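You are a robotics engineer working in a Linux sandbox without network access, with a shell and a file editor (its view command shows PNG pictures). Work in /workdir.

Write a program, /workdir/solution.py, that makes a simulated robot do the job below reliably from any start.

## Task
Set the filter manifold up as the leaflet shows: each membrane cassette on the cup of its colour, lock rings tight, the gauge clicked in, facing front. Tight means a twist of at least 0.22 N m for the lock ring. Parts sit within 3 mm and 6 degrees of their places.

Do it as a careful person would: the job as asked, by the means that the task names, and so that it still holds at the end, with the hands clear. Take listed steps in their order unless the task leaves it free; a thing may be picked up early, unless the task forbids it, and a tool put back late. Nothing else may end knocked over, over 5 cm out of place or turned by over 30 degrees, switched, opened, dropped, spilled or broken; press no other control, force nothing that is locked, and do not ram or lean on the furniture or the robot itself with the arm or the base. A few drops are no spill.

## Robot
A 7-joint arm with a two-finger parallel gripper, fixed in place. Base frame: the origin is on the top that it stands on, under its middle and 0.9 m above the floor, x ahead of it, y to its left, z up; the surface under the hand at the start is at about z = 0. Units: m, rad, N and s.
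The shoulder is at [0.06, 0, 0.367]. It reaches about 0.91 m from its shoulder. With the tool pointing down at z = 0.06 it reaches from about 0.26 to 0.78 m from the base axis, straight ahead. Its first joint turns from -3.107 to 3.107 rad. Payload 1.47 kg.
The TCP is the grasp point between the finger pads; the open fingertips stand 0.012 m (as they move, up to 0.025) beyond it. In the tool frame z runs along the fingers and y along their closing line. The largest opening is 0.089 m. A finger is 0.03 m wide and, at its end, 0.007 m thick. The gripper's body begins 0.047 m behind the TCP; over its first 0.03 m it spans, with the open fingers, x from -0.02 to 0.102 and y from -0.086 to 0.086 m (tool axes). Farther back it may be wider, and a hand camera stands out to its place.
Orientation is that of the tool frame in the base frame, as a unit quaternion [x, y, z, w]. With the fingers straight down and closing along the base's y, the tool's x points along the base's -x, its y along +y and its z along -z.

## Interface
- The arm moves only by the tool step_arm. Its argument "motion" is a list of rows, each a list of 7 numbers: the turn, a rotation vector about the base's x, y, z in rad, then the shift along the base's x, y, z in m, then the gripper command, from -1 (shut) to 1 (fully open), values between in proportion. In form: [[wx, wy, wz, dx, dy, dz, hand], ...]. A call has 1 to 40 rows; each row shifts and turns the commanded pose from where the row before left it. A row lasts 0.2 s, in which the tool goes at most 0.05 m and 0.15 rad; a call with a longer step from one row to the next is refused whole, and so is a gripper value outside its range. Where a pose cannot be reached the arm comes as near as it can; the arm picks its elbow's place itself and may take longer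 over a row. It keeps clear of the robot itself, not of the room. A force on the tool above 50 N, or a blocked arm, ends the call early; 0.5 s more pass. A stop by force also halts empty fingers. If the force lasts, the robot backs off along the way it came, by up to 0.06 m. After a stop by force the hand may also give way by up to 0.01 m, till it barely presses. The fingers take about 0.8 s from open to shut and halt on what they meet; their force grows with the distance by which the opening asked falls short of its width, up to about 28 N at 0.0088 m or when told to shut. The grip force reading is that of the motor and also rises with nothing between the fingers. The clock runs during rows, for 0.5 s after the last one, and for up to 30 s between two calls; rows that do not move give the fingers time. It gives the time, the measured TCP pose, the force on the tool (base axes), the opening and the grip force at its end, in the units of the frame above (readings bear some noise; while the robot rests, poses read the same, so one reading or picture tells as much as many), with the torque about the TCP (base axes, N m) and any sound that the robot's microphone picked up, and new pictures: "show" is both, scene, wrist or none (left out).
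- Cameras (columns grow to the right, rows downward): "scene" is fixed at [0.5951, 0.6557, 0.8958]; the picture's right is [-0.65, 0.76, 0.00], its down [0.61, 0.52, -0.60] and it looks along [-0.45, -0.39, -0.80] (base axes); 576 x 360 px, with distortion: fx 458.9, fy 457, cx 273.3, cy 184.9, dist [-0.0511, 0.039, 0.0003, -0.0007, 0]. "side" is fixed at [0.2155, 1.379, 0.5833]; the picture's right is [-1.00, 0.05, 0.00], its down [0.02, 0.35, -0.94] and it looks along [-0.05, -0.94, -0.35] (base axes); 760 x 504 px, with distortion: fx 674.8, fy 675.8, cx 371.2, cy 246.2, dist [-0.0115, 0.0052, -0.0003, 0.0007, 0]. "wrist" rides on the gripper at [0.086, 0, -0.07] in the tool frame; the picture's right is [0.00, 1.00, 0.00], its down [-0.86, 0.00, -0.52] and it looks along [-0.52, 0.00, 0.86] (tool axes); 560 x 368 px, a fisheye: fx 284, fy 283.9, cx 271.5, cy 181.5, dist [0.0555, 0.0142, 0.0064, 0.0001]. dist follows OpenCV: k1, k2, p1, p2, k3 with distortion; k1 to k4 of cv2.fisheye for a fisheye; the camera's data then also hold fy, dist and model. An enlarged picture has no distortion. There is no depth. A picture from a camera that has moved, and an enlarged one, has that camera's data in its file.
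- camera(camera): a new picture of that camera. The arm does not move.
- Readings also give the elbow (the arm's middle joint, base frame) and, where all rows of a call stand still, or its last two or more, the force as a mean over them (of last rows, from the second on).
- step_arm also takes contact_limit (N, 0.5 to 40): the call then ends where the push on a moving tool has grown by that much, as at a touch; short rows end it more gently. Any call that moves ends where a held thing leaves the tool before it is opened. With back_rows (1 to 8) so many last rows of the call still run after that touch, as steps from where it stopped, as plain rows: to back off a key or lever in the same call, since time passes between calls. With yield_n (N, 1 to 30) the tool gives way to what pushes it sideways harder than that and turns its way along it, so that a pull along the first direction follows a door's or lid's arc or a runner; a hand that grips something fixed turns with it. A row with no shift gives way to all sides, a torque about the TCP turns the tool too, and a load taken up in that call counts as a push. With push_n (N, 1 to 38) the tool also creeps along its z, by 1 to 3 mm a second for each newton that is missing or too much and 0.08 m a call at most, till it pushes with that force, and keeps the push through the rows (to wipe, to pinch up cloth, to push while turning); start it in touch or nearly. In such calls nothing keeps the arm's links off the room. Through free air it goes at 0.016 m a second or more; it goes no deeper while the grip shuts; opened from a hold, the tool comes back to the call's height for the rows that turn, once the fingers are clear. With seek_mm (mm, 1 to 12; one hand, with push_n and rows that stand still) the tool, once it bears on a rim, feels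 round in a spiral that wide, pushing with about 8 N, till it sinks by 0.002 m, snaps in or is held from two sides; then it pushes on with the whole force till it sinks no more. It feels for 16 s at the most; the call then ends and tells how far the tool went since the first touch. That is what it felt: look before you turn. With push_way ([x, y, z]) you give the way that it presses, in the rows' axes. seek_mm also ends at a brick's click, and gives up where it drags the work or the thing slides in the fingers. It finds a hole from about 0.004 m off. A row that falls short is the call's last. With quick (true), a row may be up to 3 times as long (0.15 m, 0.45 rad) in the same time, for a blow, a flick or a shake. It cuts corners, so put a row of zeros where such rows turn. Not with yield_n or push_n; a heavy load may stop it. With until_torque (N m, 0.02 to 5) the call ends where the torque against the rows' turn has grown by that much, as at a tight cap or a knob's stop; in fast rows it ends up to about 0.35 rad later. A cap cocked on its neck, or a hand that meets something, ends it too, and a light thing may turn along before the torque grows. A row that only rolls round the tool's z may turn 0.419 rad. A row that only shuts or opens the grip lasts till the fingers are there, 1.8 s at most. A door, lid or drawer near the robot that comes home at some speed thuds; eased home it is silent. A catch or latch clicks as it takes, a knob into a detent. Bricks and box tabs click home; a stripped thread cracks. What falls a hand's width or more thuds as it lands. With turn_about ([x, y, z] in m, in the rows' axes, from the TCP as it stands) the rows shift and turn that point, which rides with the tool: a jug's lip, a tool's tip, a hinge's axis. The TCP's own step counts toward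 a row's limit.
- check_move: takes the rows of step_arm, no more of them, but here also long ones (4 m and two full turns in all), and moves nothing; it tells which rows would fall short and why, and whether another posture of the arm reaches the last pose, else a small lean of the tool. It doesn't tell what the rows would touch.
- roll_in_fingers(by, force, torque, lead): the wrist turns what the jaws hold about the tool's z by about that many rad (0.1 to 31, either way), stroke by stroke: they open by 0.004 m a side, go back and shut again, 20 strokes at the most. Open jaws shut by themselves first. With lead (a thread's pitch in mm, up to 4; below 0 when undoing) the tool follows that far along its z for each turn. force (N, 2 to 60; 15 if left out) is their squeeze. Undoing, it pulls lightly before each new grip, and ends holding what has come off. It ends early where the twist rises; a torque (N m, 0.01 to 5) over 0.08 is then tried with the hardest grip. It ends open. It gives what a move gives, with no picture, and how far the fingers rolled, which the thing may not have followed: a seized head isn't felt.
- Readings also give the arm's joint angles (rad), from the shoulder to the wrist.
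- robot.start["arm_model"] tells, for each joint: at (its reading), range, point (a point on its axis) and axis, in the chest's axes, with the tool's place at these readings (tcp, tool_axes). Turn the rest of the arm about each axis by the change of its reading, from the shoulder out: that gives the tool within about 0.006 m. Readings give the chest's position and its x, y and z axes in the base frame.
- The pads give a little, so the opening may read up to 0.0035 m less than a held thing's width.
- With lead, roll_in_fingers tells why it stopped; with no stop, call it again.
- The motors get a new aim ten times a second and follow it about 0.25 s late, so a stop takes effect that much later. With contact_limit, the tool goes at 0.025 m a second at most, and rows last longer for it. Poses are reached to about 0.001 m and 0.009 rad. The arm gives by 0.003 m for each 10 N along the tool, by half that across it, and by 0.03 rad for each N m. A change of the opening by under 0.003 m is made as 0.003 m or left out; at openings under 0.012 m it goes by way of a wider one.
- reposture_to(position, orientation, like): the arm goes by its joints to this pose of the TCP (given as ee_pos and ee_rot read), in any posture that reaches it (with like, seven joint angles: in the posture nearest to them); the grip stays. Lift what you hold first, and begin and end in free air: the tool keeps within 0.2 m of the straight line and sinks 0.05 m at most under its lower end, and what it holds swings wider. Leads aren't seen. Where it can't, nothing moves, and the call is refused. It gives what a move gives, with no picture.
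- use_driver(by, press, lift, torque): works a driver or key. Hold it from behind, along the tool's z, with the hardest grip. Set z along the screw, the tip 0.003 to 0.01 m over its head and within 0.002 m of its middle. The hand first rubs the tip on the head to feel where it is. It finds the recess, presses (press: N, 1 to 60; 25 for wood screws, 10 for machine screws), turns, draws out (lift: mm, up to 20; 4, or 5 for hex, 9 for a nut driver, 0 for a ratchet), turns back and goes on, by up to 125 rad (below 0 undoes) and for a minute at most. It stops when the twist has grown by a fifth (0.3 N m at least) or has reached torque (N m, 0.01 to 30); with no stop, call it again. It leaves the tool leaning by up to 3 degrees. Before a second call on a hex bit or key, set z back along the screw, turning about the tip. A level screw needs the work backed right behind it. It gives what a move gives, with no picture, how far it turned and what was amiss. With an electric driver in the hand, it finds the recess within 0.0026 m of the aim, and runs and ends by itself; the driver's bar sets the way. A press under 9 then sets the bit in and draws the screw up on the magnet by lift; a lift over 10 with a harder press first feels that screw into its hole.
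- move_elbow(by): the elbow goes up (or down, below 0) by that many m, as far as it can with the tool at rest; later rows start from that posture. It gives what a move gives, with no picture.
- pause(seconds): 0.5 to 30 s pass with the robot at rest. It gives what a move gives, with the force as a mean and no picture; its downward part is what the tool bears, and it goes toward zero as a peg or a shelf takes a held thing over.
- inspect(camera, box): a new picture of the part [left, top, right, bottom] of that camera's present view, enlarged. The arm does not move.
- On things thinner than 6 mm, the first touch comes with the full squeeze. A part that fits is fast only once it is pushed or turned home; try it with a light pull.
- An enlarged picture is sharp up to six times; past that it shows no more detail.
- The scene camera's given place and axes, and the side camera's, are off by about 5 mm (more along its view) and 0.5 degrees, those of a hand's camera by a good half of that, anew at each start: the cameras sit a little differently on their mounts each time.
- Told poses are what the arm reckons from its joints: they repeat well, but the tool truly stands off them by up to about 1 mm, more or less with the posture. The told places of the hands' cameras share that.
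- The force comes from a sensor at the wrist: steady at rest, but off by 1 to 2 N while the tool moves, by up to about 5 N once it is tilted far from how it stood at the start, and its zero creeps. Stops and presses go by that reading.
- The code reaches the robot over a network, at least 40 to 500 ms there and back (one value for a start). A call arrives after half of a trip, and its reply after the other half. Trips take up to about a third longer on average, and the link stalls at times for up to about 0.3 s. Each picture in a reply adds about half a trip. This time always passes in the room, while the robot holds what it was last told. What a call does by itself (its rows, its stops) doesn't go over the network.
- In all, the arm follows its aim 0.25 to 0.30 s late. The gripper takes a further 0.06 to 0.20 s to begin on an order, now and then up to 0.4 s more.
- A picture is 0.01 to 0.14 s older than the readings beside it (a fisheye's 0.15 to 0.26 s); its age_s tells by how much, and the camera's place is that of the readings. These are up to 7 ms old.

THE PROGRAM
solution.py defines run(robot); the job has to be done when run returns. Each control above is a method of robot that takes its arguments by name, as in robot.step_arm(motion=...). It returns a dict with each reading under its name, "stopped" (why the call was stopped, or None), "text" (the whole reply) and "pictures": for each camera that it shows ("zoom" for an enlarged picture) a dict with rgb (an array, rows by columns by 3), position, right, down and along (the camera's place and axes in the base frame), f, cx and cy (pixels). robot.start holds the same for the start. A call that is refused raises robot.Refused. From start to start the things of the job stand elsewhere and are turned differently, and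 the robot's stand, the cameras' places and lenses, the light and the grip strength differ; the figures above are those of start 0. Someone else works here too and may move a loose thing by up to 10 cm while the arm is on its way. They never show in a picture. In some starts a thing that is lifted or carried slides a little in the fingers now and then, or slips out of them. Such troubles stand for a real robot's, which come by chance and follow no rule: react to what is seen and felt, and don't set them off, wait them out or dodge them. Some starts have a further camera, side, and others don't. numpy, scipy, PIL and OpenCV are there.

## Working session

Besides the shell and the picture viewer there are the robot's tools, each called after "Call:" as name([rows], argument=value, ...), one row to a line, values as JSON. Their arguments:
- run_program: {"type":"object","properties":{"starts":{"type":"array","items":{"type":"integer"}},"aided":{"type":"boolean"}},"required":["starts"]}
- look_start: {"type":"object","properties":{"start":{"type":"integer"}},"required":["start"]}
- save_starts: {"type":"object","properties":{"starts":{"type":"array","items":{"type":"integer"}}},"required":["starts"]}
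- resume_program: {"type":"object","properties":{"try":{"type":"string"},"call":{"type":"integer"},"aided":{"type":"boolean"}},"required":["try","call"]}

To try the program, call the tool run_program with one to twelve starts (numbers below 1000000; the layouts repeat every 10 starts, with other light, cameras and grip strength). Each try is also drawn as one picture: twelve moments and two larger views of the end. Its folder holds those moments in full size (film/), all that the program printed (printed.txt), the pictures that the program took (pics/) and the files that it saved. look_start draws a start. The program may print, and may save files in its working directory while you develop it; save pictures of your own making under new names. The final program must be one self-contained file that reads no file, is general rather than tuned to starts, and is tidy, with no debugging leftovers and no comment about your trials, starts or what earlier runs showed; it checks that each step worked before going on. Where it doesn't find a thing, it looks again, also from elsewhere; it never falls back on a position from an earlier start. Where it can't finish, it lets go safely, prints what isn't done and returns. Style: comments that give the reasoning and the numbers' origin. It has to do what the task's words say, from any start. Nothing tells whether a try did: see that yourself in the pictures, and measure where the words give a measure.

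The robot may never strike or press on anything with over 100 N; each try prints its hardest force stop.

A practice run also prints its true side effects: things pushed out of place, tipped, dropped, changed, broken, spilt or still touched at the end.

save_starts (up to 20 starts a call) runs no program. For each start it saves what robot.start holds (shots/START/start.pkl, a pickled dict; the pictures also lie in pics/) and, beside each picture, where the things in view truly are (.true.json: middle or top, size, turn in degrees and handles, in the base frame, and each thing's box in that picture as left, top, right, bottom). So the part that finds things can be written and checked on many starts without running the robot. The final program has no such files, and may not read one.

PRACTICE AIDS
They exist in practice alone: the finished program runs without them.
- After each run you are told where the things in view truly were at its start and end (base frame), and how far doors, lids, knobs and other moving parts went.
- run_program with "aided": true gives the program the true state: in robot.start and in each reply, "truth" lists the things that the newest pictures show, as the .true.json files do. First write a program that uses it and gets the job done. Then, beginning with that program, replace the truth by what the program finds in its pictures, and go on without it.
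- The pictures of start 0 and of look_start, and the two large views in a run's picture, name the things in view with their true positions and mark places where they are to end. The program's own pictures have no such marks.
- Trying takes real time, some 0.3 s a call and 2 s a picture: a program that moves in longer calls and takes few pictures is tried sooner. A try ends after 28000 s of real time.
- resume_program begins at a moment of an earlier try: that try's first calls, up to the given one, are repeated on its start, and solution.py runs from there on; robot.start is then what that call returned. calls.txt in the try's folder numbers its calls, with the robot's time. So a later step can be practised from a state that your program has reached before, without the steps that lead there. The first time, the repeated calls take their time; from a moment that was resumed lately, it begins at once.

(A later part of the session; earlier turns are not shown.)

```bash
cd /workdir && for r in 014 015 016; do echo == $r; tail -22 runs/${r}_start3/solution.py | cut -c1-200 | tail -14; cut -c1-170 runs/${r}_start3/printed.txt | tail -24; done
```

```text
== 014
        n=n or int(np.ceil(abs(ang)/.14))
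        a.last=robot.step_arm(motion=[[0,0,ang/n,0,0,dz/n,a.hand]]*n,**kw); a.sync()

    for k in range(14):
        a.go(hand=H(.06)); a.go([*cup,max(.1145,a.p[2])],down(np.pi+1.0)); a.go(hand=-1,still=2); a.say('regrip')
        a.go(still=3); a.say('still')
        turn(-2.2,-2.2*.002/6.283,n=22,until_torque=.15); a.say('turn'); truth()
        if a.last['stopped']: print(a.last['stopped']); break
    for k in range(8):
        a.go(still=2); a.say('hold')
        if a.last['ft_torque'][2]>.4: break
        turn(-.03); a.say('more'); truth()
    side('s1',.13)
    a.go(hand=H(.06)); a.go([*cup,.2]); wz(a,[*cup,.1],.05,'done')
hold 229.3 p [0.3108, 0.0806, 0.1154] F [-2.4, -0.3, 4.0] T [-0.01, -0.25, 0.0] w 0.0508 27.6  {'mean force': [-0.38, 0.57, 1.44]}
more 230.2 p [0.3108, 0.0806, 0.1153] F [-0.8, -0.5, 2.7] T [0.08, -0.01, 0.08] w 0.0508 28.0  {}
    [('lock ring', [0.31, 0.081, 0.084], 9.0, 0, [0.069, 0.1])]
hold 231.9 p [0.3108, 0.0806, 0.1153] F [1.3, -0.2, 0.1] T [-0.02, 0.1, 0.03] w 0.0508 27.7  {'mean force': [0.22, -0.43, 1.73]}
more 232.9 p [0.3108, 0.0806, 0.1153] F [-1.4, -0.1, 0.8] T [-0.07, -0.2, 0.15] w 0.0508 27.9  {}
    [('lock ring', [0.31, 0.081, 0.084], 8.0, 0, [0.069, 0.1])]
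hold 234.6 p [0.3108, 0.0806, 0.1153] F [-0.7, 0.4, 1.7] T [0.01, -0.04, -0.06] w 0.0508 27.3  {'mean force': [-0.31, 0.2, 1.79]}
more 235.5 p [0.3108, 0.0806, 0.1153] F [-3.0, -1.5, 5.7] T [0.04, -0.22, 0.09] w 0.0508 27.5  {}
    [('lock ring', [0.31, 0.081, 0.084], 6.0, 0, [0.069, 0.1])]
hold 237.2 p [0.3108, 0.0806, 0.1153] F [3.6, 1.3, -0.4] T [-0.04, 0.28, -0.04] w 0.0508 28.0  {'mean force': [0.24, -0.12, 1.49]}
more 238.2 p [0.3107, 0.0806, 0.1152] F [2.7, 0.6, 0.2] T [-0.07, 0.25, 0.03] w 0.0508 27.9  {}
    [('lock ring', [0.31, 0.081, 0.084], 4.0, 0, [0.069, 0.1])]
hold 239.9 p [0.3108, 0.0806, 0.1152] F [0.2, 0.5, 1.4] T [-0.03, 0.05, -0.06] w 0.0508 28.1  {'mean force': [0.25, 0.27, 1.61]}
more 241.0 p [0.3108, 0.0806, 0.1152] F [0.4, 0.3, -0.1] T [-0.12, -0.02, 0.16] w 0.0508 27.7  {}
    [('lock ring', [0.31, 0.081, 0.084], 2.0, 0, [0.069, 0.1])]
hold 242.7 p [0.3108, 0.0806, 0.1152] F [-1.6, -0.3, 4.0] T [0.01, -0.14, -0.01] w 0.0508 28.0  {'mean force': [0.5, 0.21, 2.16]}
more 243.8 p [0.3107, 0.0805, 0.1151] F [0.0, -0.4, 0.9] T [-0.13, 0.06, 0.17] w 0.0508 27.5  {}
    [('lock ring', [0.31, 0.081, 0.084], 1.0, 0, [0.069, 0.1])]
hold 245.5 p [0.3107, 0.0805, 0.1152] F [-2.5, -0.8, 4.5] T [-0.05, -0.27, 0.04] w 0.0508 27.8  {'mean force': [0.38, 0.16, 1.66]}
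more 246.7 p [0.3107, 0.0804, 0.1152] F [-0.6, 0.0, -0.1] T [-0.07, -0.15, 0.18] w 0.0508 28.2  {}
    [('lock ring', [0.31, 0.081, 0.084], -1.0, 0, [0.069, 0.1])]
hold 248.3 p [0.3107, 0.0804, 0.1152] F [0.5, 0.3, -0.3] T [-0.1, 0.03, 0.12] w 0.0508 28.1  {'mean force': [0.59, 0.12, 1.28]}
more 249.3 p [0.3106, 0.0804, 0.1152] F [3.7, 0.8, 0.2] T [-0.03, 0.32, 0.08] w 0.0508 27.6  {}
    [('lock ring', [0.31, 0.081, 0.084], -2.0, 0, [0.069, 0.1])]
== 015
        r=robot.camera(camera='wrist'); print('   ',[(t['name'],t['centre'],t['yaw'],t['tilt'],t['foot_top_z']) for t in r['truth'] if 'ring' in t['name'] and np.hypot(*(np.array(t['centre'][:2])-cup)
    def turn(ang,dz=0,n=None,**kw):
        n=n or int(np.ceil(abs(ang)/.14))
        a.last=robot.step_arm(motion=[[0,0,ang/n,0,0,dz/n,a.hand]]*n,**kw); a.sync()


    a.go(hand=H(.06)); a.go([*cup,.1152],down(np.pi+1.0)); a.go(hand=-1,still=2); a.say('regrip')
    tot=0
    for k in range(22):
        a.last=robot.step_arm(motion=[[0,0,-.04,0,0,0,-1]]*2); tot+=.08
        T=[a.last['ft_torque'][2]]+[robot.pause(seconds=.5)['ft_torque'][2] for _ in range(4)]
        r=robot.camera(camera='wrist')
        print(round(tot,2),T,a.last['wrist_force'],a.last.get('heard'),[(t['name'][-4:],t['yaw'],t['foot_top_z'][0]) for t in r['truth'] if np.hypot(*(np.array(t['centre'][:2])-cup))<.008])
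        if np.mean(T)>.7: break
regrip 235.2 p [0.3105, 0.0808, 0.1159] F [0.1, 1.0, 0.2] T [-0.17, -0.02, -0.03] w 0.0521 27.6  {'mean force': [-0.12, 0.78, 0.49]}
0.08 [0.08, 0.07, 0.04, -0.03, -0.04] [-2.3, 2.0, 0.9] None [('ette', -176.0, 0.079), ('nnel', -135.0, 0.084), ('ring', 6.0, 0.069)]
0.16 [0.09, 0.02, -0.01, 0.01, 0.06] [-2.6, 1.3, 0.8] None [('ette', -177.0, 0.079), ('nnel', -137.0, 0.084), ('ring', 2.0, 0.069)]
0.24 [0.12, 0.03, 0.01, 0.08, 0.02] [-2.4, 2.6, 1.1] None [('ette', -178.0, 0.079), ('nnel', -139.0, 0.084), ('ring', -2.0, 0.069)]
0.32 [0.16, 0.05, 0.08, 0.04, 0.07] [-2.5, 2.2, 1.2] None [('ette', -179.0, 0.079), ('nnel', -140.0, 0.084), ('ring', -7.0, 0.069)]
0.4 [0.21, 0.11, 0.08, 0.07, 0.09] [-3.0, 2.2, 1.1] None [('ette', 180.0, 0.079), ('nnel', -142.0, 0.084), ('ring', -12.0, 0.069)]
0.48 [0.32, 0.22, 0.11, 0.05, 0.08] [-2.4, 2.8, 0.5] None [('ette', 178.0, 0.079), ('nnel', -145.0, 0.084), ('ring', -16.0, 0.069)]
0.56 [0.31, 0.08, 0.07, 0.1, 0.14] [0.9, 2.4, -0.2] None [('ette', 177.0, 0.079), ('nnel', -147.0, 0.084), ('ring', -18.0, 0.069)]
0.64 [0.23, 0.16, 0.07, 0.06, 0.05] [-1.1, 2.8, 0.6] None [('ette', 177.0, 0.079), ('nnel', -148.0, 0.084), ('ring', -19.0, 0.069)]
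0.72 [0.18, 0.11, 0.16, 0.07, 0.07] [1.1, 0.6, -0.3] None [('ette', 176.0, 0.079), ('nnel', -149.0, 0.084), ('ring', -20.0, 0.069)]
0.8 [0.33, 0.2, 0.16, 0.18, 0.18] [-1.8, 2.6, 1.6] None [('ette', 175.0, 0.079), ('nnel', -150.0, 0.084), ('ring', -21.0, 0.069)]
0.88 [0.51, 0.24, 0.19, 0.2, 0.2] [-2.1, 2.2, 1.0] None [('ette', 174.0, 0.079), ('nnel', -153.0, 0.084), ('ring', -24.0, 0.069)]
0.96 [0.44, 0.14, 0.11, 0.11, 0.15] [0.1, -0.2, 0.1] None [('ette', 173.0, 0.079), ('nnel', -154.0, 0.084), ('ring', -26.0, 0.069)]
1.04 [0.38, 0.22, 0.22, 0.17, 0.14] [-1.8, 2.3, 1.4] None [('ette', 172.0, 0.079), ('nnel', -156.0, 0.084), ('ring', -27.0, 0.069)]
1.12 [0.4, 0.28, 0.11, 0.23, 0.12] [2.1, -0.7, -0.1] None [('ette', 172.0, 0.079), ('nnel', -157.0, 0.084), ('ring', -28.0, 0.069)]
1.2 [0.25, 0.11, 0.2, 0.11, 0.18] [0.8, 3.3, -0.1] None [('ette', 171.0, 0.079), ('nnel', -158.0, 0.084), ('ring', -29.0, 0.068)]
1.28 [0.23, 0.16, 0.08, 0.05, 0.15] [0.5, -0.1, 0.7] None [('ette', 171.0, 0.079), ('nnel', -158.0, 0.084), ('ring', -29.0, 0.068)]
1.36 [0.45, 0.24, 0.25, 0.22, 0.16] [-0.2, -0.6, 0.1] None [('ette', 171.0, 0.079), ('nnel', -159.0, 0.084), ('ring', -30.0, 0.068)]
1.44 [0.54, 0.29, 0.25, 0.21, 0.17] [1.4, -1.4, -0.2] None [('ette', 170.0, 0.079), ('nnel', -161.0, 0.084), ('ring', -32.0, 0.068)]
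1.52 [0.56, 0.26, 0.3, 0.2, 0.26] [2.5, -3.0, -0.1] None [('ette', 169.0, 0.079), ('nnel', -162.0, 0.084), ('ring', -34.0, 0.068)]
1.6 [0.48, 0.32, 0.26, 0.22, 0.21] [2.3, -1.9, -0.2] None [('ette', 168.0, 0.079), ('nnel', -163.0, 0.084), ('ring', -34.0, 0.068)]
1.68 [0.44, 0.33, 0.28, 0.17, 0.25] [1.0, -0.5, 0.1] None [('ette', 168.0, 0.079), ('nnel', -164.0, 0.084), ('ring', -35.0, 0.068)]
1.76 [0.23, 0.23, 0.14, 0.12, 0.18] [0.0, -0.3, 0.4] None [('ette', 168.0, 0.079), ('nnel', -164.0, 0.084), ('ring', -35.0, 0.068)]
== 016
        a.last=robot.step_arm(motion=[[0,0,-.05,0,0,0,-1]]*20,until_torque=lim); a.sync(); a.say(lim); print((a.R*y0.inv()).as_rotvec()); yaw()
        a.go(hand=H(.06)); a.go([*cup,.1152],down(np.pi+1.0)); a.go(hand=-1,still=2); a.say('regrip')
    a.go(hand=H(.06)); a.go([*cup,.22])
    G=[.1251,-.3575]; port=np.array([.3239,-.0573])
    a.rep([*G,.2],down(np.radians(-106+180))); a.go([*G,.1],hand=H(.04)); a.go([*G,.068],step=.01,still=1); a.go(hand=-1); a.say('grip')
    a.go([*G,.1],step=.01); a.go([*G,.17]); a.say('lift'); wz(a,a.pos+[0,0,-.02],.05,'g_held')
    a.rep([*port,.17],down(np.radians(-85+180))); a.go([*port,.113],still=2); a.say('above'); wz(a,a.pos+[0,0,-.03],.05,'g_above')
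    zoom_on(robot,'side',S,[*port,.08],40,'g_s0')
    for lim in (4,8,12,16):
        a.go([*port,.088],step=.002,contact_limit=lim); a.say(lim)
        r=robot.camera(camera='side'); print([t for t in r['truth'] if 'gauge' in t['name']])
    a.go(a.p+[0,0,.004],step=.001,contact_limit=4); a.say('pull')
    zoom_on(robot,'side',S,[*port,.08],40,'g_s1')
    a.go(hand=H(.04)); a.go([*port,.2]); zoom_on(robot,'side',S,[*port,.08],40,'g_s2')
0.25 238.3 p [0.3103, 0.0807, 0.1158] F [-1.5, 1.0, 0.2] T [-0.08, -0.03, -0.11] w 0.0521 27.8 stopped in row 7: the torque grew by the amount asked; the commanded p {}
[ 0.0012 -0.0031 -0.2434]
[('ette', -178.0, 0.079), ('nnel', -139.0, 0.084), ('ring', -3.0, 0.069)]
regrip 243.3 p [0.3107, 0.0814, 0.1158] F [-4.1, 1.1, 4.4] T [-0.06, -0.16, -0.02] w 0.0515 27.7  {'mean force': [-2.76, 1.24, 2.76]}
0.35 245.5 p [0.3109, 0.0815, 0.1156] F [-0.8, 0.1, 1.1] T [-0.07, 0.0, -0.08] w 0.0512 27.2 stopped in row 4: the torque grew by the amount asked; the commanded p {}
[-0.0018  0.0036 -0.1548]
[('ette', -180.0, 0.079), ('nnel', -141.0, 0.084), ('ring', -8.0, 0.069)]
regrip 250.3 p [0.311, 0.0815, 0.1159] F [-2.6, 1.8, 0.7] T [-0.01, -0.08, -0.04] w 0.0521 27.3  {'mean force': [-2.03, 1.51, 0.87]}
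0.45 253.3 p [0.3111, 0.0815, 0.1155] F [-1.2, 1.9, 0.2] T [0.06, 0.03, -0.27] w 0.0508 25.9 stopped in row 8: the torque grew by the amount asked; the commanded p {}
[-0.0033 -0.0034 -0.2955]
[('ette', 178.0, 0.079), ('nnel', -145.0, 0.084), ('ring', -15.0, 0.069)]
regrip 258.0 p [0.3103, 0.0808, 0.1155] F [-2.3, 1.9, 0.9] T [-0.02, -0.09, 0.02] w 0.0515 27.9  {'mean force': [-1.71, 1.57, 1.02]}
grip 268.0 p [0.1246, -0.3576, 0.0685] F [0.0, 0.3, 0.3] T [-0.06, -0.04, 0.01] w 0.0201 28.3  {'mean force': [0.04, 0.2, 0.2]}
lift 270.9 p [0.1252, -0.357, 0.17] F [0.0, -0.2, -0.5] T [0.0, -0.02, 0.0] w 0.0201 27.7  {}
above 275.1 p [0.3238, -0.0575, 0.1144] F [-0.8, 0.0, 3.2] T [-0.03, -0.05, 0.01] w 0.0201 28.0  {'mean force': [-0.14, -0.12, 1.81]}
4 276.9 p [0.3237, -0.0574, 0.1144] F [-0.8, 0.2, 0.5] T [-0.04, -0.04, 0.01] w 0.0201 28.3 stopped in row 2: the force on the tool changed by as much as was aske {}
[{'name': 'vacuum gauge', 'centre': [0.323, -0.057, 0.086], 'size': [0.04, 0.02, 0.063], 'yaw': -85.0, 'tilt': 0, 'foot_top_z': [0.054, 0.117]}]
8 278.5 p [0.3242, -0.0576, 0.1144] F [-0.1, -0.1, -1.1] T [-0.02, -0.03, 0.0] w 0.0201 27.8 stopped in row 3: the force on the tool changed by as much as was aske {}
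[{'name': 'vacuum gauge', 'centre': [0.324, -0.057, 0.086], 'size': [0.04, 0.02, 0.063], 'yaw': -85.0, 'tilt': 0, 'foot_top_z': [0.054, 0.117]}]
12 280.4 p [0.3239, -0.0575, 0.1144] F [-0.5, 0.1, 0.4] T [-0.02, -0.01, 0.01] w 0.0201 28.0 stopped in row 4: the force on the tool changed by as much as was aske {}
[{'name': 'vacuum gauge', 'centre': [0.324, -0.057, 0.086], 'size': [0.04, 0.02, 0.063], 'yaw': -85.0, 'tilt': 0, 'foot_top_z': [0.054, 0.117]}]
16 282.4 p [0.3243, -0.0576, 0.1144] F [0.0, -0.3, -0.6] T [0.03, -0.01, -0.01] w 0.0201 27.4 stopped in row 5: the force on the tool changed by as much as was aske {}
[{'name': 'vacuum gauge', 'centre': [0.324, -0.057, 0.086], 'size': [0.04, 0.02, 0.063], 'yaw': -85.0, 'tilt': 0, 'foot_top_z': [0.054, 0.117]}]
pull 284.5 p [0.324, -0.0575, 0.1179] F [0.1, -0.4, -0.9] T [0.03, -0.01, 0.01] w 0.0201 28.1  {}
```

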